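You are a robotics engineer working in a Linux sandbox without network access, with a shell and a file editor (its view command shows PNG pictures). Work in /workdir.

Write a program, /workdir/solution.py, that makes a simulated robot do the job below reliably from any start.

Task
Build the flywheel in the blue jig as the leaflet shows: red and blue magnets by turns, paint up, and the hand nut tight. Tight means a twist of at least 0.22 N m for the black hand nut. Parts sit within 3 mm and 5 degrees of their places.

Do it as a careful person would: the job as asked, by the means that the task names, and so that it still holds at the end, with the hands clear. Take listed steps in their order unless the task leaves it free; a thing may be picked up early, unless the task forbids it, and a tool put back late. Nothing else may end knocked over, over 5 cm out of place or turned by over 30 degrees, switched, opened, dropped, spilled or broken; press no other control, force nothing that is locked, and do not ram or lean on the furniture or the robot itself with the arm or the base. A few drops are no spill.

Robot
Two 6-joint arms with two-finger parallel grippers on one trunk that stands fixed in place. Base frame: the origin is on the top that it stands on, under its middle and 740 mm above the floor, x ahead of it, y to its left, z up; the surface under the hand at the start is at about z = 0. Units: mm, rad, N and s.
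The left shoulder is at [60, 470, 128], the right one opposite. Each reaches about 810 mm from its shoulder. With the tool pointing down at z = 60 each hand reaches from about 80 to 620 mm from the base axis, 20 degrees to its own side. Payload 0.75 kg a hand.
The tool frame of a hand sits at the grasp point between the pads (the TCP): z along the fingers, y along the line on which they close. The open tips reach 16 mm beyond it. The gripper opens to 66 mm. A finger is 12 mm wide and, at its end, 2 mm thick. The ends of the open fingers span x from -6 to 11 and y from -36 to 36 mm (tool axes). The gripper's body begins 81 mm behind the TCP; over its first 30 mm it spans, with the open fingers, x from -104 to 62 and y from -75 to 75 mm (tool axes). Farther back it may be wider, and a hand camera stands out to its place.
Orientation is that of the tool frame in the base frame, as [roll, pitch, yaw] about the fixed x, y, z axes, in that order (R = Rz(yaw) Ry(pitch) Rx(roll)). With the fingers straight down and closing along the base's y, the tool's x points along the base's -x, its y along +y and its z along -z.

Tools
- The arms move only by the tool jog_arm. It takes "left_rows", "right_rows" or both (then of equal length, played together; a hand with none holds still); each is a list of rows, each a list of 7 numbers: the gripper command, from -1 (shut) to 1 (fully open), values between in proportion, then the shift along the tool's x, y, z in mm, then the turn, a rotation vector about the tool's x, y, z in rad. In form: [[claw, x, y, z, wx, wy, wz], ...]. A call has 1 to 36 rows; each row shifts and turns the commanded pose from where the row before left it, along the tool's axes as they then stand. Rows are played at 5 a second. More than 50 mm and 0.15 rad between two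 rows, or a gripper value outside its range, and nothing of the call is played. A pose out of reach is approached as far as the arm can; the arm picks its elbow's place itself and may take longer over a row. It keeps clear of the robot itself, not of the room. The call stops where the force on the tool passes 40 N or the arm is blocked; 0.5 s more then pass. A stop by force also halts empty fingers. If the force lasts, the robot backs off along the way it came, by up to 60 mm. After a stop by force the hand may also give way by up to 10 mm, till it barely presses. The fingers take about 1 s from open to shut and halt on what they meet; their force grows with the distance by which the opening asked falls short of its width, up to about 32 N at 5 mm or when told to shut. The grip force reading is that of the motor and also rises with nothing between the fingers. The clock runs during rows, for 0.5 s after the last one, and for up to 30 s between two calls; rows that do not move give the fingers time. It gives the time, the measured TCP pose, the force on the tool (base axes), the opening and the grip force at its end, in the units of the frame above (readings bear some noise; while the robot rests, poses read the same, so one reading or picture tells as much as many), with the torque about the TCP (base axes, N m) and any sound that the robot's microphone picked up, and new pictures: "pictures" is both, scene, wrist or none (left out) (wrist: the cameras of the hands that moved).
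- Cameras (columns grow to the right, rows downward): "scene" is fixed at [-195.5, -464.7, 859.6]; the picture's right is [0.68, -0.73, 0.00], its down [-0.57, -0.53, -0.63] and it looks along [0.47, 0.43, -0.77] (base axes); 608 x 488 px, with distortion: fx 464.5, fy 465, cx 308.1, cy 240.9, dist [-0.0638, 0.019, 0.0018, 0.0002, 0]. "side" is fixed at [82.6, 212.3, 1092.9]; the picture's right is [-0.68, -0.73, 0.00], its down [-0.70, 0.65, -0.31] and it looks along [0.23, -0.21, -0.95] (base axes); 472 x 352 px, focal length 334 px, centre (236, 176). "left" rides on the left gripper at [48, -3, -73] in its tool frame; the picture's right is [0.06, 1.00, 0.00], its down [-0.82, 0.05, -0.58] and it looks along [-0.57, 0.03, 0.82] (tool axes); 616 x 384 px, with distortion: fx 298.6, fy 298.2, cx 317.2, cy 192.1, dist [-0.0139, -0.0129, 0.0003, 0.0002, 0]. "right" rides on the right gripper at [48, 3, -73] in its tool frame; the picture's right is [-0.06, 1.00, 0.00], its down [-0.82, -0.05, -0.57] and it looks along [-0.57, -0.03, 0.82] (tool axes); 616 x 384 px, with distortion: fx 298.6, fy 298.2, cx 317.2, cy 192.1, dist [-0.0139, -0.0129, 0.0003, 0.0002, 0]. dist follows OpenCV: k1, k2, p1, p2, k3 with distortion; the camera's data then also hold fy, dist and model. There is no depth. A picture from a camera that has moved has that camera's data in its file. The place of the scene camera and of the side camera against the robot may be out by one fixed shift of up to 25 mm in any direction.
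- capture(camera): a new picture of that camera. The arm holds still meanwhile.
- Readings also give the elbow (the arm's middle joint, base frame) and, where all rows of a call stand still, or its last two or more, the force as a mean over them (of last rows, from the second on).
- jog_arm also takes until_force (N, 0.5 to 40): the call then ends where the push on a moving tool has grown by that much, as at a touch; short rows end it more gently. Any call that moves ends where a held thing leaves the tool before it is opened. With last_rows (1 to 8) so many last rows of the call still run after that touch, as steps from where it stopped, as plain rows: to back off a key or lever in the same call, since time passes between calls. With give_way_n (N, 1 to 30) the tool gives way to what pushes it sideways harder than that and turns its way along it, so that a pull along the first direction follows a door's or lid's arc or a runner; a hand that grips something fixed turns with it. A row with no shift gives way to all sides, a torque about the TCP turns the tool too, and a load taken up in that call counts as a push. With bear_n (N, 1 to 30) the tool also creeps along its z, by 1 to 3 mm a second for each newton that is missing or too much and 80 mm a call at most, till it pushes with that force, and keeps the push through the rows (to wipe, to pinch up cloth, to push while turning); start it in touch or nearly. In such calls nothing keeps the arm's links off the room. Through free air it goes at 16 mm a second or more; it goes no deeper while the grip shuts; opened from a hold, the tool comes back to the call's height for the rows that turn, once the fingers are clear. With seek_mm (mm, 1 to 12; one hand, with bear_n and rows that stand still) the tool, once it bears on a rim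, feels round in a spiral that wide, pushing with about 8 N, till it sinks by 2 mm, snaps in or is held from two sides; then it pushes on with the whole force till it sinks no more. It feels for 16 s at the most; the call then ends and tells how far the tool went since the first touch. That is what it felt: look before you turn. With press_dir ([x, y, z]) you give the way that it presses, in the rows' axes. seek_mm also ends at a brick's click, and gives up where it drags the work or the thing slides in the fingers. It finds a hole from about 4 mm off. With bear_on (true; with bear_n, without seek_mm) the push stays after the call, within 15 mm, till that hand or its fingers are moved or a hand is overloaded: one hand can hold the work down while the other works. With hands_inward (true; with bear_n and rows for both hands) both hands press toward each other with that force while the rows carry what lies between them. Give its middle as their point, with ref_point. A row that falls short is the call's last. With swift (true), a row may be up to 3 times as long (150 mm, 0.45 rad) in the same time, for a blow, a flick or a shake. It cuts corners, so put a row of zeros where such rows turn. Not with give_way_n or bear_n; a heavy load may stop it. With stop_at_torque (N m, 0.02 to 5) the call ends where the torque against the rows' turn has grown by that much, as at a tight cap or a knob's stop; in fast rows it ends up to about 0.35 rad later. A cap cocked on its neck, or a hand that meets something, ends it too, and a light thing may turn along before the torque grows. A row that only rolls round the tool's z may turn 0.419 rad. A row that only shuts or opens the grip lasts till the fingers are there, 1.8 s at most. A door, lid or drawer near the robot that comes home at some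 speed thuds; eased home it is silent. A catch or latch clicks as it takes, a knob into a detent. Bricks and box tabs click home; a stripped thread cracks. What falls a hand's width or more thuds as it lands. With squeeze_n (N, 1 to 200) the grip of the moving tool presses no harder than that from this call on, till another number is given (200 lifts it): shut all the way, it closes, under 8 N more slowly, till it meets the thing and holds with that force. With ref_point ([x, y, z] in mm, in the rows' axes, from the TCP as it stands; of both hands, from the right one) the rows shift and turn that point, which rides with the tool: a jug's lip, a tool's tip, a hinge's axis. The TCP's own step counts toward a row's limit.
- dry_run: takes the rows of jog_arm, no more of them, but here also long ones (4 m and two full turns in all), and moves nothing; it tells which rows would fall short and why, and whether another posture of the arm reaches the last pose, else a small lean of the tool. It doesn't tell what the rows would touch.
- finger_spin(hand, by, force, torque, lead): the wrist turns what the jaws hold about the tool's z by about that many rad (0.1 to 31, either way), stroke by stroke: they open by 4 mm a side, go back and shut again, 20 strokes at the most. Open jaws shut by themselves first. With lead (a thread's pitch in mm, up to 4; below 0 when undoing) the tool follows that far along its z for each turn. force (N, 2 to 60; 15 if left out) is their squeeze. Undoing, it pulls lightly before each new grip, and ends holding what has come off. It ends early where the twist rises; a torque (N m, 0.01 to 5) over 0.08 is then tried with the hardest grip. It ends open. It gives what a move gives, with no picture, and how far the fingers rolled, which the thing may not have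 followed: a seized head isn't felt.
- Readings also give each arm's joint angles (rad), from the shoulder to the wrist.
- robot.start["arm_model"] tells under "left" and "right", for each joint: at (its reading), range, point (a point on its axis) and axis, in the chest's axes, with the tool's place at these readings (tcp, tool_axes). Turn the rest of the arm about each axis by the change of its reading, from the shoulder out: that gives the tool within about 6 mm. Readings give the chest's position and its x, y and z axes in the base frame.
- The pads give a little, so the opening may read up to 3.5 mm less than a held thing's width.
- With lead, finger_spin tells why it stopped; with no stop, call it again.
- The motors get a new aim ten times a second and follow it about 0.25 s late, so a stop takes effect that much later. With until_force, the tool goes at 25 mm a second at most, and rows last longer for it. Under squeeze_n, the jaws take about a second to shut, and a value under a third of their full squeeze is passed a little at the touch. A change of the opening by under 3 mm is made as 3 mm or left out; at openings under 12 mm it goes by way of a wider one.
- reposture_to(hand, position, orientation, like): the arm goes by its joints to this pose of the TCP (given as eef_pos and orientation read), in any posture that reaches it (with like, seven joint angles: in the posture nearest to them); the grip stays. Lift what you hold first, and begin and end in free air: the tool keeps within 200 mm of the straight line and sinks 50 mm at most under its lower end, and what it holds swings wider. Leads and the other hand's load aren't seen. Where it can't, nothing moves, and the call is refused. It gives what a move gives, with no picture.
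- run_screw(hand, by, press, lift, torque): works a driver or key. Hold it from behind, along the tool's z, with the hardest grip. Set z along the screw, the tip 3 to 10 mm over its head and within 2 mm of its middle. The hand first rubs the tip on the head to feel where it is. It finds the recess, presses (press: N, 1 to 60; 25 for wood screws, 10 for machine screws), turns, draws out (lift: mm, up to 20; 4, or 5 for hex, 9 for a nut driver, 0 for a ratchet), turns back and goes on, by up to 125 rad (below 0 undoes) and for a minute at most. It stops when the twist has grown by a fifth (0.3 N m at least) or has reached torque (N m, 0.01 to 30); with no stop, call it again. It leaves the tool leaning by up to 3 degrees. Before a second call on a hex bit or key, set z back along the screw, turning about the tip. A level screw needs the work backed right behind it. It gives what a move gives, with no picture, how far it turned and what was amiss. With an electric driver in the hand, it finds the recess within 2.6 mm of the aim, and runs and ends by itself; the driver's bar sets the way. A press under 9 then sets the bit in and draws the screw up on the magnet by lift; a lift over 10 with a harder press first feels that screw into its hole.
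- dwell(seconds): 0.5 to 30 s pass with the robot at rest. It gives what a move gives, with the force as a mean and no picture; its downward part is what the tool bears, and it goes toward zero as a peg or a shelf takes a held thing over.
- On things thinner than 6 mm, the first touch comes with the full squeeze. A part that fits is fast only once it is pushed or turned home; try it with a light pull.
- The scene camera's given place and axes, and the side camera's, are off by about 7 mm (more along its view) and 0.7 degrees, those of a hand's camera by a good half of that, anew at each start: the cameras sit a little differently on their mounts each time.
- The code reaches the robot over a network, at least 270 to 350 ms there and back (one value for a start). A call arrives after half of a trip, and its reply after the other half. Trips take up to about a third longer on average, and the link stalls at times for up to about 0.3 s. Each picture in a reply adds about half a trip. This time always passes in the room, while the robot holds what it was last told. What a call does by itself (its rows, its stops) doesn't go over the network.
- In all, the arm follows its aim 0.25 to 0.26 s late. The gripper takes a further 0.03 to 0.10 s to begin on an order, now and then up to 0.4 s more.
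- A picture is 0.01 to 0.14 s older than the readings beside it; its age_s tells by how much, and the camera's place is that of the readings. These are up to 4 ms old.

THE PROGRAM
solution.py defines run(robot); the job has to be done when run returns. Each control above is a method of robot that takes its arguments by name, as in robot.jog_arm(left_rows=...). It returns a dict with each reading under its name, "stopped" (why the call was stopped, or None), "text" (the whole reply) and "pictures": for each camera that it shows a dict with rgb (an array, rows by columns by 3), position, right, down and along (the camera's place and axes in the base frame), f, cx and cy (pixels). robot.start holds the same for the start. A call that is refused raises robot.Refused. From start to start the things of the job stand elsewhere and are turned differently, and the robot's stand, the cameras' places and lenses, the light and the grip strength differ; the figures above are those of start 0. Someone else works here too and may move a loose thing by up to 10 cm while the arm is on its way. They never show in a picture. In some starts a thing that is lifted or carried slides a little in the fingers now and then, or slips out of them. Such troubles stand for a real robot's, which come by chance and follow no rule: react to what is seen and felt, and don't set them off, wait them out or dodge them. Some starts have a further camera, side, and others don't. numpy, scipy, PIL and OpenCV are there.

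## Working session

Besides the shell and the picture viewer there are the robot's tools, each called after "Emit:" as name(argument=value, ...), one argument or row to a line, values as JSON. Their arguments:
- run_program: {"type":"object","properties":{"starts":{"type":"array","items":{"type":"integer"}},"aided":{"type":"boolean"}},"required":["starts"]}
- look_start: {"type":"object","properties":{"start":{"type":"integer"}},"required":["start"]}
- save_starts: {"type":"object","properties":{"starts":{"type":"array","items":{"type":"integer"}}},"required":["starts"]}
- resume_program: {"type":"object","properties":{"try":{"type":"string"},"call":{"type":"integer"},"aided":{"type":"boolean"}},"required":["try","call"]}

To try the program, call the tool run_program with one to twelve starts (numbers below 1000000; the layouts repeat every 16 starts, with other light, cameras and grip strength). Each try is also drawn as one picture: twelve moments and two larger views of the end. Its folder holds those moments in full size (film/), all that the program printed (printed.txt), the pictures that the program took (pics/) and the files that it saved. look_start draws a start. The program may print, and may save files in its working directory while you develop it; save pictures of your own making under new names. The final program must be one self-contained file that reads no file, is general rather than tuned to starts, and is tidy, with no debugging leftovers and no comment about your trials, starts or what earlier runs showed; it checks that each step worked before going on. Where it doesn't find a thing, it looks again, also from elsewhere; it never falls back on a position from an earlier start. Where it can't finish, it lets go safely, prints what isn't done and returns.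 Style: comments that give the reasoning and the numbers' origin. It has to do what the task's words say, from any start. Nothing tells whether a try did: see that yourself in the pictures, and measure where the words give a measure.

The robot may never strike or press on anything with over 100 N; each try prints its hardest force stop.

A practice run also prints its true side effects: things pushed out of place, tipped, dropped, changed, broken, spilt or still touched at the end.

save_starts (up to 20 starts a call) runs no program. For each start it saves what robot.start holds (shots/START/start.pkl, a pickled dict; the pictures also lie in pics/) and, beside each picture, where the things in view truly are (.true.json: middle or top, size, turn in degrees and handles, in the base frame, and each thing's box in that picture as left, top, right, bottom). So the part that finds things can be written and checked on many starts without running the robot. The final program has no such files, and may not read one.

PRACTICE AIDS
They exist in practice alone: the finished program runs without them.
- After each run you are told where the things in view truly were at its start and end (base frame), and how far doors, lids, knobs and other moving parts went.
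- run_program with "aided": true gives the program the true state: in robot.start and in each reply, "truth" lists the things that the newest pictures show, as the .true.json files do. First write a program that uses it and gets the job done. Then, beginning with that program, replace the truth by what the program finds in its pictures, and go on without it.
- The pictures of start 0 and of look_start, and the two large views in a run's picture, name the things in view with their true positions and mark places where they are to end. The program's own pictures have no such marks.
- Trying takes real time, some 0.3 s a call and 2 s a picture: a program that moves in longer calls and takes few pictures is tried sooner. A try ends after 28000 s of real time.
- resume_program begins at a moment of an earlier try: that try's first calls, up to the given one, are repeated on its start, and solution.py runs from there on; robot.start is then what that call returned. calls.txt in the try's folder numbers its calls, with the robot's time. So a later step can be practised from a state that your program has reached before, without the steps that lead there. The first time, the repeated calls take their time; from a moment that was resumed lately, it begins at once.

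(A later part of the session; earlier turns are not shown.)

```bash
cd /workdir; cat src/g_bench.py src/h_planner.py
```

```text
# ------------------------------------------------------------------- bench

def post(radius, height):
    return Shape([tube(0, radius, 0, height)], [arc(radius, z, step=radius / 3) for z in (0, height)])


# The robot's own feet, and the pole in its middle.
ROBOT_PARTS = [(post(52, 110), np.eye(4)), (post(35, 500), np.eye(4))] + [
    (shape, shift(*at[:2])) for at in SHOULDER.values() for shape in (post(108, 14), post(72, 130))]
# The parts lie within this box round the jig. Beyond it are the wall and other people's benches.
AREA = np.array([[-330, -540], [390, 500]])
WALLS = Shape([block(415, 999, -999, 999, 0, 999), block(250, 999, -999, -640, 0, 400)])


def peaks(image, least):
    """Pixel positions of the local maxima over `least`, highest first."""
    rows, columns = np.nonzero((image >= cv2.dilate(image, np.ones((7, 7)))) & (image > least))
    return np.c_[columns, rows][np.argsort(-image[rows, columns])]


def blobs(picture, evidence, radius, least=25):
    """Where the evidence gathers in patches the size of a thing with this radius (mm), on the table."""
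    scale = picture.focal[0] / norm(picture.ground(picture.centre, 0) - picture.pose[:3, 3]).clip(120, 1200)
    step = int(1 + radius * scale / 12)
    small = cv2.resize(evidence, None, fx=1 / step, fy=1 / step, interpolation=cv2.INTER_AREA).astype(np.float32)
    return (peaks(cv2.GaussianBlur(small, (0, 0), .6 * radius * scale / step), least) + .5) * step - .5


class Bench:
    """Where everything is, as far as it has been seen."""

    def __init__(self, calibration):
        self.calibration = calibration
        self.fixtures = {}  # shapes by name; the calibration keeps their places
        self.leaflet = None
        self.loose, self.seated = [], []
        self.mistaken = []  # parts that a closer look didn't bear out

    def jig(self):
        return self.calibration.place("jig")

    def assembly(self, but=None):
        return [(JIG, np.eye(4))] + [(part.kind.shape, part.pose) for part in self.seated if part is not but]

    def racks(self):
        return [(shape, self.calibration.place(name)) for name, shape in self.fixtures.items() if name != "jig"]

    def furniture(self):
        """What never holds a part. Until the leaflet is found it is taken to stand as near as it can."""
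        if "jig" not in self.fixtures:
            return ROBOT_PARTS
        return ROBOT_PARTS + [(LEAFLET, self.jig() @ shift(190) if self.leaflet is None else self.leaflet)]

    def obstacles(self, but=None):
        found = self.furniture() + self.racks() + [(p.kind.shape, p.pose) for p in self.loose if p is not but]
        if "jig" in self.fixtures:
            found += [(shape, self.jig() @ pose) for shape, pose in self.assembly(but) + [(WALLS, np.eye(4))]]
        return found

    def screens(self, point, but=None):
        """What may hide a thing at this point."""
        return [(shape, pose) for shape, pose in self.obstacles(but)
                if norm(apply(pose, shape.middle) - point) < shape.radius + 50 and shape is not WALLS]

    def hidden(self, points, eye, but=None):
        """Which of the points something hides from the eye."""
        hidden = np.zeros(len(points), bool)
        for shape, pose in self.obstacles(but):
            back = inverse(pose)
            hidden |= shape.hides(apply(back, points), apply(back, eye))
        return hidden

    def holds(self, point):
        local = apply(inverse(self.jig()), point)[:2]
        return (AREA[0] < local).all() and (local < AREA[1]).all()

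    def floors(self, point, margin=7):
        """The heights at which a part could stand near this point. The racks' slots are as deep as their flanges are high."""
        outside = min((shape.distance(apply(inverse(pose), point) * (1, 1, 0) + UP) for shape, pose in self.racks()), default=99)
        within = any((abs(apply(inverse(pose), point)[:2]) < shape.corners[:, :2].max(0) - margin).all() for shape, pose in self.racks())
        return [0.] * (not within) + [FLANGE_TOP] * int(outside < margin)

    def sight(self, view, name, screens=()):
        """Fits a fixed thing, the jig with all that is in it, where the calibration expects it."""
        shape, pose = self.fixtures[name], self.calibration.place(name)
        sighting = view.update().sighting(self.assembly() if name == "jig" else shape, screens)
        doubt = 2 * view.doubt(apply(pose, shape.middle), name) + spread(1, .7, .2, .3)
        rough = doubt[2] > 5
        poses = [shift(z=h * doubt[2]) @ pose @ rot(2, a * doubt[5]) for h, a in grid(*[(-.7, 0, .7) if rough else [0]] * 2)]
        fits = [sighting.refine(start, doubt, pose, COARSE if rough else FINE)
                for _, start in sighting.search(poses, 1.3 * norm(doubt[:2 + rough]), keep=2)]
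        return sighting, max(fits, key=lambda fit: fit.support)

    def measure(self, view, name):
        """Takes a fixed thing into the calibration if it shows well in the view."""
        if view.update().share(self.fixtures[name], self.calibration.place(name)) < .4:
            return False
        sighting, fit = self.sight(view, name)
        log("  measure", name, view.hand, "%.2f %.2f" % (fit.support, fit.seen))  #DEV
        if fit.support < .6 or fit.seen < .4:
            return False
        self.calibration.add(view.hand, view.q, sighting, fit, name)
        self.calibration.solve(2)
        return True

    def spot_jig(self, picture):
        """The jig's pose in a picture from any camera, as (support, pose). Of the two ways
        round that it looks alike, it stands with its key toward the worker."""
        sighting, best = Sighting(picture, picture.pose, JIG), (0, None)
        for uv in blobs(picture, picture.colour("blue") * picture.free, 80)[:4]:
            point = picture.ground(uv, PLATE_TOP)
            pose = sighting.search(shift(*point[:2]) @ rot(2, -np.pi / 2) @ turns(30, np.pi), 80)[0][1]
            fit = sighting.refine(pose, spread(20, 20, 3, 4), tolerances=COARSE)
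            if fit.seen > .55 and fit.support > best[0] and 100 < point[0] < 550 and abs(point[1]) < 400:
                best = fit.support, shift(*fit.pose[:2, 3]) @ rot(2, heading(fit.pose))
        picture.forget()
        return best

    def add_fixture(self, name, shape, pose):
        self.fixtures[name] = shape
        self.calibration.add_place(name, pose)

    def find_leaflet(self, views):
        """The leaflet stands somewhere behind the jig, facing the worker."""
        middle, found = self.jig() @ shift(220), []
        poses = [middle @ shift(0, y) @ rot(2, a * DEG) for y, a in grid([-70, 0, 70], range(-10, 11, 2))]
        for view in views:
            if view.update().share(LEAFLET, middle) > .3:
                sighting = view.sighting(LEAFLET)
                likeness, pose = sighting.search(poses, 60)[0]
                found.append((likeness, sighting.refine(pose, spread(10, 1, .3, 2), tolerances=COARSE).pose))
                view.picture.forget()
        likeness, pose = max(found, key=lambda f: f[0], default=(0, None))
        if likeness > .3:
            self.leaflet = pose

    def find_rack(self, views, name, shape):
        """The racks are cream and screwed down square to the jig."""
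        found = []
        for view in views:
            picture, sighting = view.update().picture, view.sighting(shape)
            for uv in blobs(picture, picture.colour("cream") * self.unexplained(view), shape.radius * .7, 15)[:3]:
                point = picture.ground(uv, RACK_TOP)
                if self.holds(point) and all(rack.distance(apply(inverse(at), point)) > 10 for rack, at in self.racks()):
                    likeness, pose = sighting.search([shift(*point[:2]) @ rot(2, heading(self.jig()))], 60)[0]
                    fit = sighting.refine(pose, spread(3, 2, .5, 2))
                    found.append((likeness * fit.support * (fit.seen > .55), fit.pose))
            picture.forget()
        mark, pose = max(found, key=lambda f: f[0], default=(0, None))
        if mark > .3:
            self.add_fixture(name, shape, pose)

    def unexplained(self, view):
        """The pixels that show neither the fingers nor anything known."""
        picture, mask = view.picture, view.picture.free.copy()
        to_camera = inverse(picture.pose)
        for shape, pose in self.furniture() + [(JIG, self.jig())] + [(p.kind.shape, p.pose) for p in self.loose]:
            picture.cover(apply(to_camera @ pose, shape.corners), mask, 3)
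        for shape, pose in self.assembly()[1:]:
            picture.cover(apply(to_camera @ self.jig() @ pose, shape.corners), mask, 3)
        return mask

    def clutter(self, view):
        """How surely each pixel lies among edges of all directions that no rack accounts for."""
        picture, mask = view.picture, self.unexplained(view)
        for shape, pose in self.racks():
            sighting = view.sighting(shape)
            for screw in shape.screws:
                picture.cover(apply(sighting.to_camera @ pose, arc(4.5, screw[2], *screw[:2])[:, :3]), mask, 1)
            uv, normals = sighting.drawn(pose, sighting.edges(pose))
            for ends in (uv[:, None] + normals[:, None, ::-1] * [[-4, 4], [4, -4]])[picture.inside(uv)]:
                cv2.polylines(mask, [ends.round().astype(np.int32)], False, 0, 4)
        mask = cv2.erode(mask, np.ones((3, 3)))
        # Grain gives weak edges everywhere; only what stands out of it counts.
        pairs = [cv2.subtract(np.maximum(*picture.edge_maps[k:k + 2]), 70) * mask for k in range(0, DIRECTIONS, 2)]
        near = np.sort([cv2.GaussianBlur(cv2.dilate(pair, np.ones((5, 5))), (0, 0), 3) for pair in pairs], 0)
        return (near[0] // 2 + near[1] // 2) * mask

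    def hints(self, view, kind):
        """Places at which this view may show a part of the kind."""
        picture, shape = view.picture, kind.shape
        evidence = picture.colour(kind.tint) * self.unexplained(view) if kind.tint else self.clutter(view)
        radius = norm(shape.corners[:, :2]).max()
        points = [picture.ground(uv, shape.middle[2]) for uv in blobs(picture, evidence, radius, 8 if radius > 40 else 20)[:10]]
        return [p for p in points if self.holds(p) and norm(p - picture.pose[:3, 3]) < 520]

    def standings(self, kind, point, attitude):
        """Poses that cover the ways a part may look at this point, upright or in that attitude."""
        return [shift(*point[:2], z) @ turn for z in self.floors(point) for turn in kind.looks(5, attitude)]

    def scan(self, views, kind, wanted, thorough=False):
        """Takes up to `wanted` more parts of the kind from these views into the list of loose ones. A find is
        judged by all the views that have a free sight of it, since stains and shadows fit in few."""
        shape, found = kind.shape, []
        for view in views:
            for point in self.hints(view.update(), kind):
                sighting = view.sighting(shape, self.screens(point))
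                found += [sighting.search(self.standings(kind, point, attitude), .6 * shape.radius + 4)[0] + (view,)
                          for attitude in (None, *kind.tumbled * thorough)]
            view.picture.forget()
        judged = []
        for likeness, pose, source in sorted(found, key=lambda f: -f[0]):
            point = apply(pose, shape.middle)
            done = judged + [part for part in self.mistaken if part.kind is kind and part.likeness > likeness - .1]
            if likeness < .12 or any(norm(part.middle() - point) < .6 * shape.radius + 4 for part in done):
                continue
            screens, marks = self.screens(point), [.3]
            for view in views:
                sighting = view.sighting(shape, screens)
                near = norm(point - sighting.eye) < 520
                if view is source or near and view.share(shape, pose) > .9 and len(sighting.edges(pose)) > 15:
                    marks.append(sighting.slide(pose, 3 + 2 * norm((view.doubt(point) + source.doubt(point))[:3]))[0])
            judged.append(Part(kind, pose, (np.mean(marks) + likeness) / 2))
        judged = [part for part in sorted(judged, key=lambda p: -p.likeness) if part.likeness > .22][:wanted]
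        self.loose += judged
        for view in views:
            view.picture.forget()
        return judged


# ---------------------------------------------------------------- planning

SLACK = .07  # the hand may lean 4 degrees more than meant, so what is far from the tips needs more room
LONGEST_REACH = 594.  # of the wrist from the shoulder, with the elbow still a little bent
RELEASE = 4.  # how far the fingers open to let go; less than 3 mm isn't carried out
VIEW_RAY = np.array([-np.sin(22 * DEG), 0, np.cos(22 * DEG)])  # the middle of what the fingers leave free


def swept_points(opening, held=None):
    """Points of the hand and of what it holds, each with the room that it needs."""
    points = hand_points(opening)
    points = np.c_[points, SLACK * (TIP - points[:, 2])]
    return points if held is None else np.vstack([points, np.c_[held.corners(), np.zeros(len(held.corners()))][::2]])


def clearance(tools, points, obstacles, table=0., enough=20):
    """For each pose of the tool, how near these points of it come to the table or an obstacle."""
    world, slack = apply(tools, points[:, :3]), points[:, 3] + np.zeros((len(tools), 1))
    room, low, high = world[..., 2] - table, world.min((0, 1)), world.max((0, 1))
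    for shape, pose in obstacles:
        middle, bound = apply(pose, shape.middle), shape.bound + enough
        if norm(np.clip(middle, low, high) - middle) < bound:
            near = world[..., 2] < apply(pose, shape.corners)[:, 2].max() + enough + slack if bound < 1e3 else room < 1e4
            near[near] = norm(world[near] - middle) < bound + slack[near]
            room[near] = np.minimum(room[near], shape.distance(apply(inverse(pose), world[near])))
    return (room - slack).min(-1)


def lean_cost(tools):
    return ((np.pi - tilt(tools)) / (25 * DEG)) ** 2


def shoulder_load(hand, kind, poses):
    return 9.81e-3 * kind.mass * norm((poses[..., :3, 3] - SHOULDER[hand])[..., :2])


def room_cost(room, least=.4, wanted=4.5):
    return np.where(room < least, np.inf, 3 * np.clip(1 - room / wanted, 0, 1) ** 2)


def cheapest(costs, extra, batch=60, budget=900):
    """The index with the least sum of `costs` and `extra(indices)`, and that sum. `extra` is slow
    and never negative, so it is asked only about those that can still win by a margin."""
    order, best = np.argsort(costs), (None, np.inf)
    for first in range(0, len(order), batch):
        some = order[first:first + batch]
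        some = some[costs[some] < best[1] - .1]
        if not len(some) or first > budget and best[0] is not None:
            break
        totals = costs[some] + extra(some)
        if totals.min() < best[1]:
            best = some[totals.argmin()], totals.min()
    return best


def hold_poses(hold, part, pitches):
    """The tool's poses for a hold, at each pitch about each of its closing lines that lies about level."""
    turned = part.pose @ rot(2, np.array(hold.azimuths) * DEG)
    turned = turned[abs(turned[:, 2, 0]) < max(.15, abs(turned[:, 2, 0]).min() + .01)]
    points = apply(turned, hold.point) if hold.round_axis else apply(part.pose, hold.point) + np.zeros((len(turned), 1))
    y = turned[:, :3, 0]
    z = unit(y * y[:, 2:] - UP)
    level = shift(*points.T)
    level[:, :3, :3] = np.stack([np.cross(y, z), y, z], -1)
    if hold.spins:
        return level @ shift(z=hold.dip - TIP)
    # The lowest corner of the pad lies `dip` under the point, though above the part's floor, and the
    # point is midway across the pad at its height.
    dip = np.clip(points[:, 2] - part.corners()[:, 2].min() - .8, 1, hold.dip)[:, None]
    c, s = np.cos(pitches), np.sin(pitches)
    corner = np.where(s > 0, PAD_FAR, PAD_NEAR)
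    near = dip / (c + NEAR_SLOPE * s)
    far = dip / (c - FAR_SLOPE * s)
    across = np.minimum(dip / (abs(s) + 1e-9), PAD_NEAR - PAD_FAR)  # along the tip's edge, then up the other side
    near = np.where(s > 0, near * (1 - across * abs(s) / dip), near)
    far = np.where(s > 0, far, far * (1 - across * abs(s) / dip))
    x = corner + np.where(s > 0, across, -across) / 2 + (NEAR_SLOPE * near - FAR_SLOPE * far) / 2
    return (level[:, None] @ rot(1, pitches) @ shift(-x, 0, (near + far) / 2 - TIP)).reshape(-1, 4, 4)


@dataclass
class Plan:
    """How a part is taken and where it is put."""
    hand: str
    hold: Hold
    grip: np.ndarray  # the tool's pose in the part's frame
    opening: float
    goal: int  # which of the poses asked for
    cost: float
    spot: np.ndarray = None  # where it is stood on the table, if it doesn't go straight to its seat


class Planner:
    def __init__(self, calibration, bench):
        self.calibration, self.bench = calibration, bench

    def posture_cost(self, hand, tools, rises=(0, 40), burden=0.):
        """Near its limits an arm follows badly, and a strongly turned wrist is the least well calibrated.
        The shoulder stalls at about 12 N m, of which `burden` comes from the load."""
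        q = self.calibration.joints(hand, shift(z=np.array(rises))[:, None] @ tools)
        margin = joint_margin(q).min(0)
        folded = np.clip(1 - to_polar(q[0])[:, 1] / 200, 0, 1)
        strain = np.maximum(weight_torques(hand, q[0])[:, 1] + burden - 10, 0) / 1.6
        return np.where((margin < .06) | (strain > 1), np.inf, 3 * np.clip(1 - margin / .4, 0, 1) ** 2 + 8 * folded ** 2
                        + 3 * strain ** 2 + .5 * (q[0, :, 5] / np.pi) ** 2 + .3 * q[0, :, 3] ** 2)

    def grips(self, hand, part, seating):
        """The ways in which the hand can take the part, as (cost, hold, opening, tool in the part's frame).
        Of those that the part's symmetry makes the same, only the best is kept."""
        if part.hold:
            return [(0, part.hold, part.hold.width, inverse(part.pose))] * (part.hold.seats or not seating)
        upright, burden = tilt(part.pose) < 20 * DEG, shoulder_load(hand, part.kind, part.pose)
        pitches = (np.arange(-40, 41, 10) if upright else np.arange(-50, 51, 4)) * DEG
        obstacles, found = self.bench.obstacles(but=part) + [(part.kind.shape, part.pose)], {}
        for number, hold in enumerate(part.kind.holds):
            tools = hold_poses(hold, part, pitches)
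            slope = abs(tools[:, 2, 1])
            costs = hold.cost + lean_cost(tools) + 6 * slope + self.posture_cost(hand, tools, burden=burden)
            costs[slope > .75] = np.inf
            tools, costs = tools[costs < np.inf], costs[costs < np.inf]
            if not len(tools) or seating and not hold.seats:
                continue
            grips = inverse(part.pose) @ tools
            azimuths = np.arctan2(grips[:, 1, 1], grips[:, 0, 1]) + .01
            keys = np.c_[azimuths % (2 * np.pi / part.kind.symmetry) // .26, np.arctan2(grips[:, 2, 0], -grips[:, 2, 2]) // .06 + .5]
            for gap in (5, 2.5):
                # The tips may come right down to the table; the soft arm takes no harm from a touch.
                rooms = clearance(tools, swept_points(hold.width + 2 * gap), obstacles, table=-3)
                for key, cost, grip in zip(keys, costs + room_cost(rooms), grips):
                    if cost < found.get((number, *key), (np.inf,))[0]:
                        found[(number, *key)] = cost, hold, hold.width + 2 * gap, grip
                tight = rooms < 2
                tools, costs, keys, grips = tools[tight], costs[tight], keys[tight], grips[tight]
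                if not tight.any():
                    break
        return list(found.values())

    def plan(self, hand, part, goals, goal_costs, seating):
        """The best way for the hand to bring the part into one of these poses, or None."""
        grips = self.grips(hand, part, seating)
        if not grips:
            return None
        tools = (goals @ np.array([g[3] for g in grips])[:, None]).reshape(-1, 4, 4)
        costs = (np.array([g[0] for g in grips])[:, None] + goal_costs).ravel() + lean_cost(tools)
        worth = np.argsort(costs)[:6000]
        worth = worth[tilt(tools[worth]) > np.pi - 52 * DEG]
        if not len(worth):
            return None
        burdens = shoulder_load(hand, part.kind, goals)[worth % len(goals)]
        costs = costs[worth] + self.posture_cost(hand, tools[worth], burden=burdens)
        obstacles = self.bench.obstacles(but=part)

        def tightness(some):
            widths = np.array([grips[i // len(goals)][1].width for i in worth[some]])
            rooms = np.zeros(len(some))
            for width in set(widths):
                same = widths == width
                rooms[same] = clearance(tools[worth[some[same]]], swept_points(width + RELEASE), obstacles, table=-3)
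            return room_cost(rooms)

        best, cost = cheapest(costs, tightness)
        if best is not None:
            _, hold, opening, grip = grips[worth[best] // len(goals)]
            return Plan(hand, hold, grip, opening, worth[best] % len(goals), cost)

    def free_spots(self, hands, radius, but=None):
        """Places on the table, the best first, with room for a part and in easy reach of these hands."""
        jig = self.bench.jig()
        spots = apply(jig, grid(range(-240, 200, 15), range(-400, 460, 15), [1]))
        rooms = clearance(shift(*spots.T), np.zeros((1, 4)), self.bench.obstacles(but), table=-1e3, enough=radius + 60)
        reach = np.array([norm(spots - SHOULDER[hand] * (1, 1, 0)) for hand in hands])
        costs = (norm(spots - jig[:3, 3]) / 400 + 3 * np.clip(1 - (rooms - radius) / 60, 0, 1) ** 2
                 + (np.clip(abs(reach - 380) - 90, 0, None) ** 2).sum(0) / 50 ** 2)
        costs[rooms < radius + 9] = np.inf
        chosen = []
        for i in np.argsort(costs)[:400]:
            if costs[i] < np.inf and all(norm(spots[i] - spot) > 40 for spot in chosen):
                chosen.append(spots[i] - UP)
        return chosen[:8]

    def camera_poses(self, hand, point, distances, yaws, pitches):
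        """Tool poses that show the point in the free part of the picture, and their distances."""
        distance, yaw, pitch = grid(distances, yaws, pitches).T
        target = self.calibration.mount(hand)[:3, 3] + distance[:, None] * VIEW_RAY
        return shift(*point) @ downward(yaw, pitch) @ shift(*-target.T), distance

    def view_pose(self, hand, point, distance, like, but=None):
        """A pose from which to see the point from about that far, turned as nearly as may be like `like`."""
        tools, distances = self.camera_poses(hand, point, distance * np.array([1, 1.25, 1.6, 2.1, 2.7]),
                                             np.arange(0, 360, 15) * DEG, np.arange(-20, 61, 10) * DEG)
        costs = (self.posture_cost(hand, tools, [0]) + 5 * np.log(distances / distance)
                 + 2 * norm(difference(like, tools)[:, 3:]) + lean_cost(tools) / 4)
        obstacles = self.bench.obstacles(but)

        def blocked(some):
            eyes = apply(tools[some], self.calibration.mount(hand)[:3, 3])
            hidden = [self.bench.hidden(point[None], eye, but)[0] for eye in eyes]
            return room_cost(clearance(tools[some], swept_points(FULL_OPENING), obstacles, table=15), 8, 20) + 3 * np.array(hidden)

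        best = cheapest(costs, blocked, batch=8)[0]
        return None if best is None else tools[best]

    def lookouts(self, hand, height):
        """Poses all over the hand's reach from which to search the table."""
        bearing, r, yaw, pitch = grid(np.arange(-100, 101, 14) * DEG, range(140, 600, 65),
                                      np.array([-80, -40, 0, 40, 80]) * DEG, np.array([-22, 5]) * DEG).T
        tools = shift(*SHOULDER[hand][:2], height) @ rot(2, bearing) @ shift(r) @ downward(yaw, pitch)
        tools = tools[self.posture_cost(hand, tools, [0]) < 2]
        return tools[clearance(tools, swept_points(FULL_OPENING), self.bench.obstacles()) > 15]

    def raised(self, hand, tool, points, level):
        """Joints along a straight rise that takes all the points above `level`; at full stretch the wrist draws in."""
        rise = max(0, level - apply(tool, points[:, :3])[:, 2].min())
        tools = shift(z=np.linspace(0, rise, 5)) @ tool
        wrists = tools[:, :3, 3] - HAND_LENGTH * tool[:3, 2] - SHOULDER[hand]
        excess = norm(wrists[:, :2]) - np.sqrt(np.maximum(max(LONGEST_REACH, norm(wrists[0])) ** 2 - wrists[:, 2] ** 2, 0))
        tools[:, :2, 3] -= unit(wrists[:, :2]) * np.maximum(excess, 0)[:, None]
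        return self.calibration.joints(hand, tools)

    def route(self, hand, start, goal, points):
        """Joints along a way from one pose to the other: up, across as low as is clear, and down.
        The lowest level passes over any part that hasn't been seen; low is best for one that slips."""
        obstacles, best = [(shape.filled, pose) for shape, pose in self.bench.obstacles()], (-np.inf, None)
        for level in (48, 80, 102, 140, 200, 290):
            up, down = (self.raised(hand, tool, points, level) for tool in (start, goal))
            ends = to_polar(np.array([up[-1], down[-1]]))
            along = np.linspace(0, 1, 5 + int(abs(ends[1] - ends[0]) @ (500, 1, 1, 50, 100, 50) / 16))[:, None]
            for pull in (0, 90, 200):
                polar = ends[0] + along * (ends[1] - ends[0])
                polar[:, 1] -= np.minimum(pull, np.maximum(polar[:, 1] - 180, 0)) * np.minimum(np.sin(np.pi * along[:, 0]) * 1.5, 1)
                across = from_polar(polar)
                rooms = clearance(self.calibration.tool(hand, across), points, obstacles, table=24)
                # Beside a tall thing, no level gives more room than the ends have.
                lack = min(12, rooms[[0, -1]].min() - 1 if level > 100 else 12) - rooms.min()
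                if joint_margin(across).min() < min(0, joint_margin(across[[0, -1]]).min()) - .01:
                    continue
                if lack < 0 < rooms.min():
                    return np.vstack([up, across, down[::-1]])
                if rooms.min() > best[0] + 1:
                    best = rooms.min(), np.vstack([up, across, down[::-1]])
        if best[0] < 1:
            raise Trouble("there is no clear way")
        return best[1]
```

```bash
cd /workdir; cat build.py dev/hooks.py dev/x_nut.py dev/lg.sh dev/ck.py dev/ed.py; ls dev runs
```

```text
"""python3 build.py [final] [name=count ...] [resume=RUN:CALL]"""
import glob,sys,re
src=''.join(open(f).read() for f in sorted(glob.glob('/workdir/src/[a-z]_*.py')))
L=src.splitlines(True)
if 'final' in sys.argv:
    src=''.join(l.replace('  #FINAL','') for l in L if not l.rstrip().endswith('#DEV'))
else:
    src=''.join(l for l in L if not l.rstrip().endswith('#FINAL'))
    opt=dict(a.split('=') for a in sys.argv[1:] if '=' in a);res=opt.pop('resume',None);extra=opt.pop('extra',None)
    lim={k.replace('_',' '):int(v) for k,v in opt.items()}
    src+='\n\nDEV_LIMITS=%r\n'%lim+open('/workdir/dev/hooks.py').read()
    if extra: src+='\n'+open('/workdir/dev/'+extra).read()
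    if res:
        import base64,zlib
        run,call=res.split(':');f=glob.glob(f'/workdir/runs/{run}*/ck/{int(call):04d}.pkl')[0]
        src+='\n_D["resume"]=%r\n'%base64.b64encode(zlib.compress(open(f,'rb').read())).decode()
compile(src,'solution.py','exec')
open('/workdir/solution.py','w').write(src);print(len(src.splitlines()),'lines')
# development hooks, appended to the program by build.py
import os, sys, time, pickle, traceback
np.set_printoptions(precision=2, suppress=True, linewidth=200)
_D = dict(t=0., n=0, out=None, snaps=[], truth={}, replay=False, calls=0)
def pose_text(p):
    p = np.asarray(p)
    if p.shape == (4, 4): return "(%.1f %.1f %.1f t%.1f h%.1f)" % (*p[:3, 3], tilt(p) / DEG, heading(p) / DEG)
    return "[%.1f %.1f %.1f|%.1f %.1f %.1f]" % (*p[:3], *p[3:] / DEG)
def log(*a, level=1):
    if _D['out']: print(("%d %.0f" % (_D['calls'], _D['t'])) + (" ~" if level > 1 else ""), *a, file=_D['out'], flush=True)
def snap(tag, sighting, pose):
    if not _D['out'] or _D.get('nosnap'): return
    pic = sighting.picture; k = 2
    im = cv2.resize(pic.rgb[..., ::-1], None, fx=k, fy=k, interpolation=cv2.INTER_CUBIC)
    if pose is not None:
        uv = sighting.drawn(pose, sighting.edges(pose))[0]; uv = (uv[sighting.usable(uv)] + .5) * k - .5
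        for u in uv: cv2.circle(im, (int(round(u[0])), int(round(u[1]))), 1, (255, 0, 255), -1)
        if len(uv):
            x0, y0 = np.maximum(uv.min(0) - 50, 0).astype(int); x1, y1 = (uv.max(0) + 50).astype(int); im = im[y0:y1, x0:x1]
    os.makedirs(_D['dir'] + '/snaps', exist_ok=True)
    cv2.imwrite(_D['dir'] + '/snaps/%04d_%s.jpg' % (_D['calls'], tag.replace(' ', '_')), im[::-1, ::-1], [cv2.IMWRITE_JPEG_QUALITY, 88])
def log_parts(job):
    for p in job.bench.loose: log("  part", p.kind.name, "%.2f" % p.likeness, pose_text(p.pose))
class _Wrap:
    def __init__(s, robot):
        s.robot, s.start, s.Refused = robot, robot.start, robot.Refused
        s.f = None if _D['replay'] else open('replies.pkl', 'wb')
        if s.f: pickle.dump(('start', {}, robot.start), s.f)
    def __getattr__(s, name):
        def call(**kw):
            r = getattr(s.robot, name)(**kw); _D['calls'] += 1; _D['t'] = r.get('time_s', _D['t'])
            if s.f: pickle.dump((name, kw, r), s.f); s.f.flush()
            if _D['t'] > DEV_LIMITS.get('time', 1e9) and not _D.get('late'): _D['late'] = 1; raise Defeat('dev: time')
            for t in r.get('truth') or []:
                key = (t['name'], *t['centre'], t.get('tilt'))
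                if key not in _D['truth'] and _D['calls'] > 45: log("      truth", t['name'], t['centre'], 'yaw', t.get('yaw'), 'tilt', t.get('tilt'), level=2)
                _D['truth'][key] = 1
            return r
        return call
def dev_wrap(robot):
    if not _D['replay']: _D['out'] = open('out.txt', 'w'); _D['dir'] = '.'
    _D['c0'] = time.process_time()
    return _Wrap(robot)
def dev_end(job):
    log("END cpu %.0f" % (time.process_time() - _D['c0']))
    print("t", _D['t'], "cpu %.0f" % (time.process_time() - _D['c0']))
def _state(job):
    c, b = job.rig.calibration, job.bench
    def part(p):
        d = dict(p.__dict__); d['kind'] = p.kind.name; d['hold'] = p.hold and p.kind.holds.index(p.hold); return d
    return dict(calls=_D['calls'], cal=dict(c.__dict__), arms={h: dict(a.__dict__) for h, a in job.rig.arms.items()},
                fixtures=list(b.fixtures), leaflet=b.leaflet, lists={k: [part(p) for p in v] for k, v in b.__dict__.items() if isinstance(v, list)},
                held=job.held and part(job.held), job={k: v for k, v in job.__dict__.items() if k not in ('robot', 'rig', 'bench', 'planner', 'held')})
def dev_checkpoint(job, troubled):
    if troubled or _D['replay']: return
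    os.makedirs('ck', exist_ok=True); pickle.dump(_state(job), open('ck/%04d.pkl' % _D['calls'], 'wb'))
def dev_load(job, s):
    def part(d):
        k = KINDS[d['kind']]; p = Part(k, None); p.__dict__.update(d); p.kind = k; p.hold = None if d['hold'] is None else k.holds[d['hold']]; return p
    job.rig.calibration.__dict__.update(s['cal']); _D['calls'] = s['calls']
    for h, a in job.rig.arms.items(): a.__dict__.update(s['arms'][h])
    job.bench.fixtures = {n: {'jig': JIG, 'magnet rack': MAGNET_RACK, 'rivet rack': RIVET_RACK}[n] for n in s['fixtures']}
    job.bench.leaflet = s['leaflet']
    for k, v in s['lists'].items(): setattr(job.bench, k, [part(d) for d in v])
    job.held = s['held'] and part(s['held']); job.__dict__.update(s['job'])
def dev_resume(job):
    if 'state' in _D: s = _D['state']
    elif 'resume' in _D:
        import base64, zlib
        s = pickle.loads(zlib.decompress(base64.b64decode(_D['resume'])))
    else: return False
    dev_load(job, s); return True
def dev_trouble(trouble):
    log("TROUBLE", trouble); _D['troubles'] = _D.get('troubles', 0) + 1
    if _D['troubles'] > DEV_LIMITS.get('troubles', 12): raise Defeat("dev: too many troubles")
def dev_examine_all(job):
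    if not DEV_LIMITS.get('examine'): return
    for p in sorted(job.bench.loose, key=lambda p: -p.pose[1, 3]):
        try:
            job.use(min(SIDE, key=lambda h: norm(SHOULDER[h] - p.middle()))); log("EXAMINE", p.kind.name, pose_text(p.pose))
            log("  ->", job.examine(job.look_at(p.middle(), 135 + p.kind.shape.radius, None, p), p))
        except Trouble as t: log("TROUBLE", t)
def _nut_truth(r):
    return [(t['centre'], t.get('yaw'), t.get('tilt')) for t in r.get('truth') or [] if 'nut' in t['name']]
def _survey(self):
    bench = self.bench
    self.find_jig()
    views = self.calibrate("right", [(0, -5), (50, 25), (110, 0), (-40, 20), (-100, 0)])
    views.append(self.look_at(apply(bench.jig(), (185, 0, 20)), 300, downward(0, 25 * DEG)))
    bench.find_leaflet(views[-1:])
    points = self.table_points(); weights = np.ones(len(points))
    for view in self.sweep("right", points, weights, 170, 9):
        bench.measure(view, "jig"); views.append(view)
    for name, shape in (("magnet rack", MAGNET_RACK), ("rivet rack", RIVET_RACK)):
        bench.find_rack(views, name, shape)
    self.rig.calibration.fix("jig")
    for kind in KINDS.values():
        bench.scan(views, kind, sum(len(step.seats) for step in STEPS if step.name == kind.name))
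    log_parts(self)
Builder.survey = _survey
STEPS[:] = [Step("bar", shift(z=[57.]) @ rot(2, 90 * DEG)), Step("nut", shift(z=[69.]))]
KINDS["bar"].entry, KINDS["bar"].hover = 28, 40
KINDS["nut"].entry, KINDS["nut"].hover = 16, 29
_set_in = Builder.set_in
def set_in(self, seat, nominal):
    kind = self.held.kind
    if kind.name != "nut": return _set_in(self, seat, nominal)
    variant = int(abs(self.robot.start["left_eef_pos"][0]) * 10) % 2
    seats = seat @ turns(6)
    q = self.rig.calibration.joints(self.hand, self.aim(self.bench.jig() @ seats))
    seat = seats[np.argmin(abs(q[:, 5] + 2.3))]
    self.travel(self.aim(self.bench.jig() @ shift(z=kind.hover) @ seat), look=True)
    place, miss = self.misplacement(seat)
    for z in (8, 3):
        self.move(self.aim(shift(z=kind.entry + z) @ place), NEAR, look=True)
        place, miss = self.misplacement(seat)
    self.move([self.aim(shift(z=z) @ place) for z in (kind.entry + 1, kind.entry - 4)], GENTLE, touching=True, look=True)
    self.misplacement(seat)
    log("variant", variant, "q6 %.2f" % self.arm.q[5], "in hand", pose_text(self.held.pose))
    def show(r):
        log("  T", _nut_truth(r), "tool", pose_text(inverse(self.bench.jig()) @ self.tool()), "q6 %.2f" % self.arm.q[5], "w", self.arm.opening, "F", r[self.hand + "_contact_force"], r[self.hand + "_moment"], r["stopped"])
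    def jog(rows, **k):
        r = self.robot.jog_arm(**{self.hand + "_rows": rows}, pictures="wrist", **k); self.rig.take_in(self.hand, r); show(r); return r
    def z(): return (inverse(place) @ self.tool() @ held.pose)[2, 3]
    held = self.held
    def jog(rows, look=False, **k):
        r = self.robot.jog_arm(**{self.hand + "_rows": rows}, **({"pictures": "wrist"} if look else {}), **k); self.rig.take_in(self.hand, r)
        log("  at", pose_text(difference(place, self.tool() @ held.pose))[:-1].split("|")[0], "q6 %.3f" % self.arm.q[5], "w", self.arm.opening, "F", r[self.hand + "_contact_force"], r[self.hand + "_moment"], (r["stopped"] or "")[:70], r.get("sound") or r.get("sounds") or "")
        return r
    speed = (.4, .2)[variant]
    zero = [0, 0, 0, 0, 0, 0]
    for k in range(16):
        a = min(2.75 - self.arm.q[5], 300 * DEG); n = int(a / speed) + 1
        q0 = self.arm.q[5]
        r = jog([[-1, 0, 0, .2 * a / n, 0, 0, a / n]] * n + [[-1] + zero], stop_at_torque=.15, look=True)
        if r["stopped"]:
            open("stop%d.txt" % k, "w").write(r["text"])
            if z() < 2.5: break
        back = int((self.arm.q[5] + 2.75) / (60 * DEG)) * 60 * DEG; n = int(back / .41) + 1
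        jog([[.45] + zero] + [[.45, 0, 0, 0, 0, 0, -back / n]] * n + [[.45] + zero] * 2 + [[-1] + zero])
    if self.arm.q[5] > 2:
        back = 120 * DEG; n = 6
        jog([[.45] + zero] + [[.45, 0, 0, 0, 0, 0, -back / n]] * n + [[.45] + zero] * 2 + [[-1] + zero])
    for k in range(30):
        r = jog([[-1, 0, 0, 0, 0, 0, .02], [-1] + zero])
        if abs(r[self.hand + "_moment"][2]) > .9: break
    self.held = None
    self.bench.seated.append(Part(kind, seat, seat=nominal))
    self.arm.start_anew()
    self.rig.grip(self.hand, 50)
    self.withdraw()
Builder.set_in = set_in
#!/bin/bash
# lg.sh RUN [from_call] [to_call] [extra grep -v]
awk -v a=${2:-0} -v b=${3:-99999} '$1>=a && $1<=b' /workdir/runs/$1*/out.txt | grep -v " ~ " | grep -v "measure\|  part \| jig 0\| feel ${4}" | cut -c1-150
"""job_at(run, call): job from the newest checkpoint <= call, with the readings and the view of that call"""
from core import *
from replay import records
import os
_log,_snap=log,snap
exec(open('/workdir/dev/hooks.py').read());_D['replay']=True
_R={}
def recs(run):
    if run not in _R: _R.clear();_R[run]=list(records(run))
    return _R[run]
class Fake: pass
def job_at(run,call,ck=None):
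    R=recs(run);rb=Fake();rb.start=R[0][2];job=Builder(rb)
    cks=[int(os.path.basename(f)[:4]) for f in glob.glob(f'/workdir/runs/{run}/ck/*.pkl')]
    ck=ck or max([c for c in cks if c<=call] or [min(cks)])
    dev_load(job,pickle.load(open(glob.glob(f'/workdir/runs/{run}/ck/%04d.pkl'%ck)[0],'rb')))
    r=R[call][2];h=next((h for h in SIDE if h+'_rows' in R[call][1]),job.hand);job.hand=h;job.rig.take_in(h,r);job.reply=r;_D['calls']=call
    return job
def pictured(run,a=0,b=10**9): return [i for i,r in enumerate(recs(run)) if a<=i<=b and i and r[2].get('pictures')]
def sub(f,a,b):
    f='/workdir/src/'+[n for n in __import__('os').listdir('/workdir/src') if n.startswith(f+'_')][0] if len(f)==1 else f
    s=open(f).read();assert s.count(a)==1,(f,a,s.count(a));open(f,'w').write(s.replace(a,b))
def between(f,a,b,new):
    f='/workdir/src/'+[n for n in __import__('os').listdir('/workdir/src') if n.startswith(f+'_')][0] if len(f)==1 else f
    s=open(f).read();assert s.count(a)==1,(f,a,s.count(a));i=s.index(a);j=s.index(b,i+len(a)) if b else len(s);open(f,'w').write(s[:i]+new+s[j:])
dev:
__pycache__
a.py
cal1.py
cal2.py
ck.py
cl.py
core.py
dbg1.py
ed.py
eng.py
exp12.py
hooks.py
kin.py
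lagfit.py
lagfit2.py
lagfit3.py
lg.sh
lib0.py
lib1.py
m2.py
m3.py
m4.py
m5.py
m6.py
meas.py
mont.py
mv.py
mvstat.py
off.py
pfit.py
pic.py
plantest.py
prep.py
replay.py
show.py
sn.py
stiff.py
t.py
t1.py
t2.py
t3.py
t4.py
t5.py
tr.py
x_nut.py

runs:
002_start0
003_start0
004_start0
005_start0
006_start1
006_start14
006_start2
006_start3
006_start4
006_start5
007_start0
007_start10
007_start11
007_start12
007_start13
007_start15
007_start6
007_start7
007_start8
007_start9
008_start0
008_start1
008_start3
008_start5
009_start0
009_start1
009_start3
010_start0
011_start0
011_start10
011_start12
011_start8
012_start0
012_start12
012_start14
013_start0
013_start10
013_start12
013_start15
013_start8
014_start0
014_start10
014_start11
014_start12
014_start8
014_start9
015_start0
015_start10
015_start12
015_start13
015_start8
016_start0
016_start13
016_start8
```

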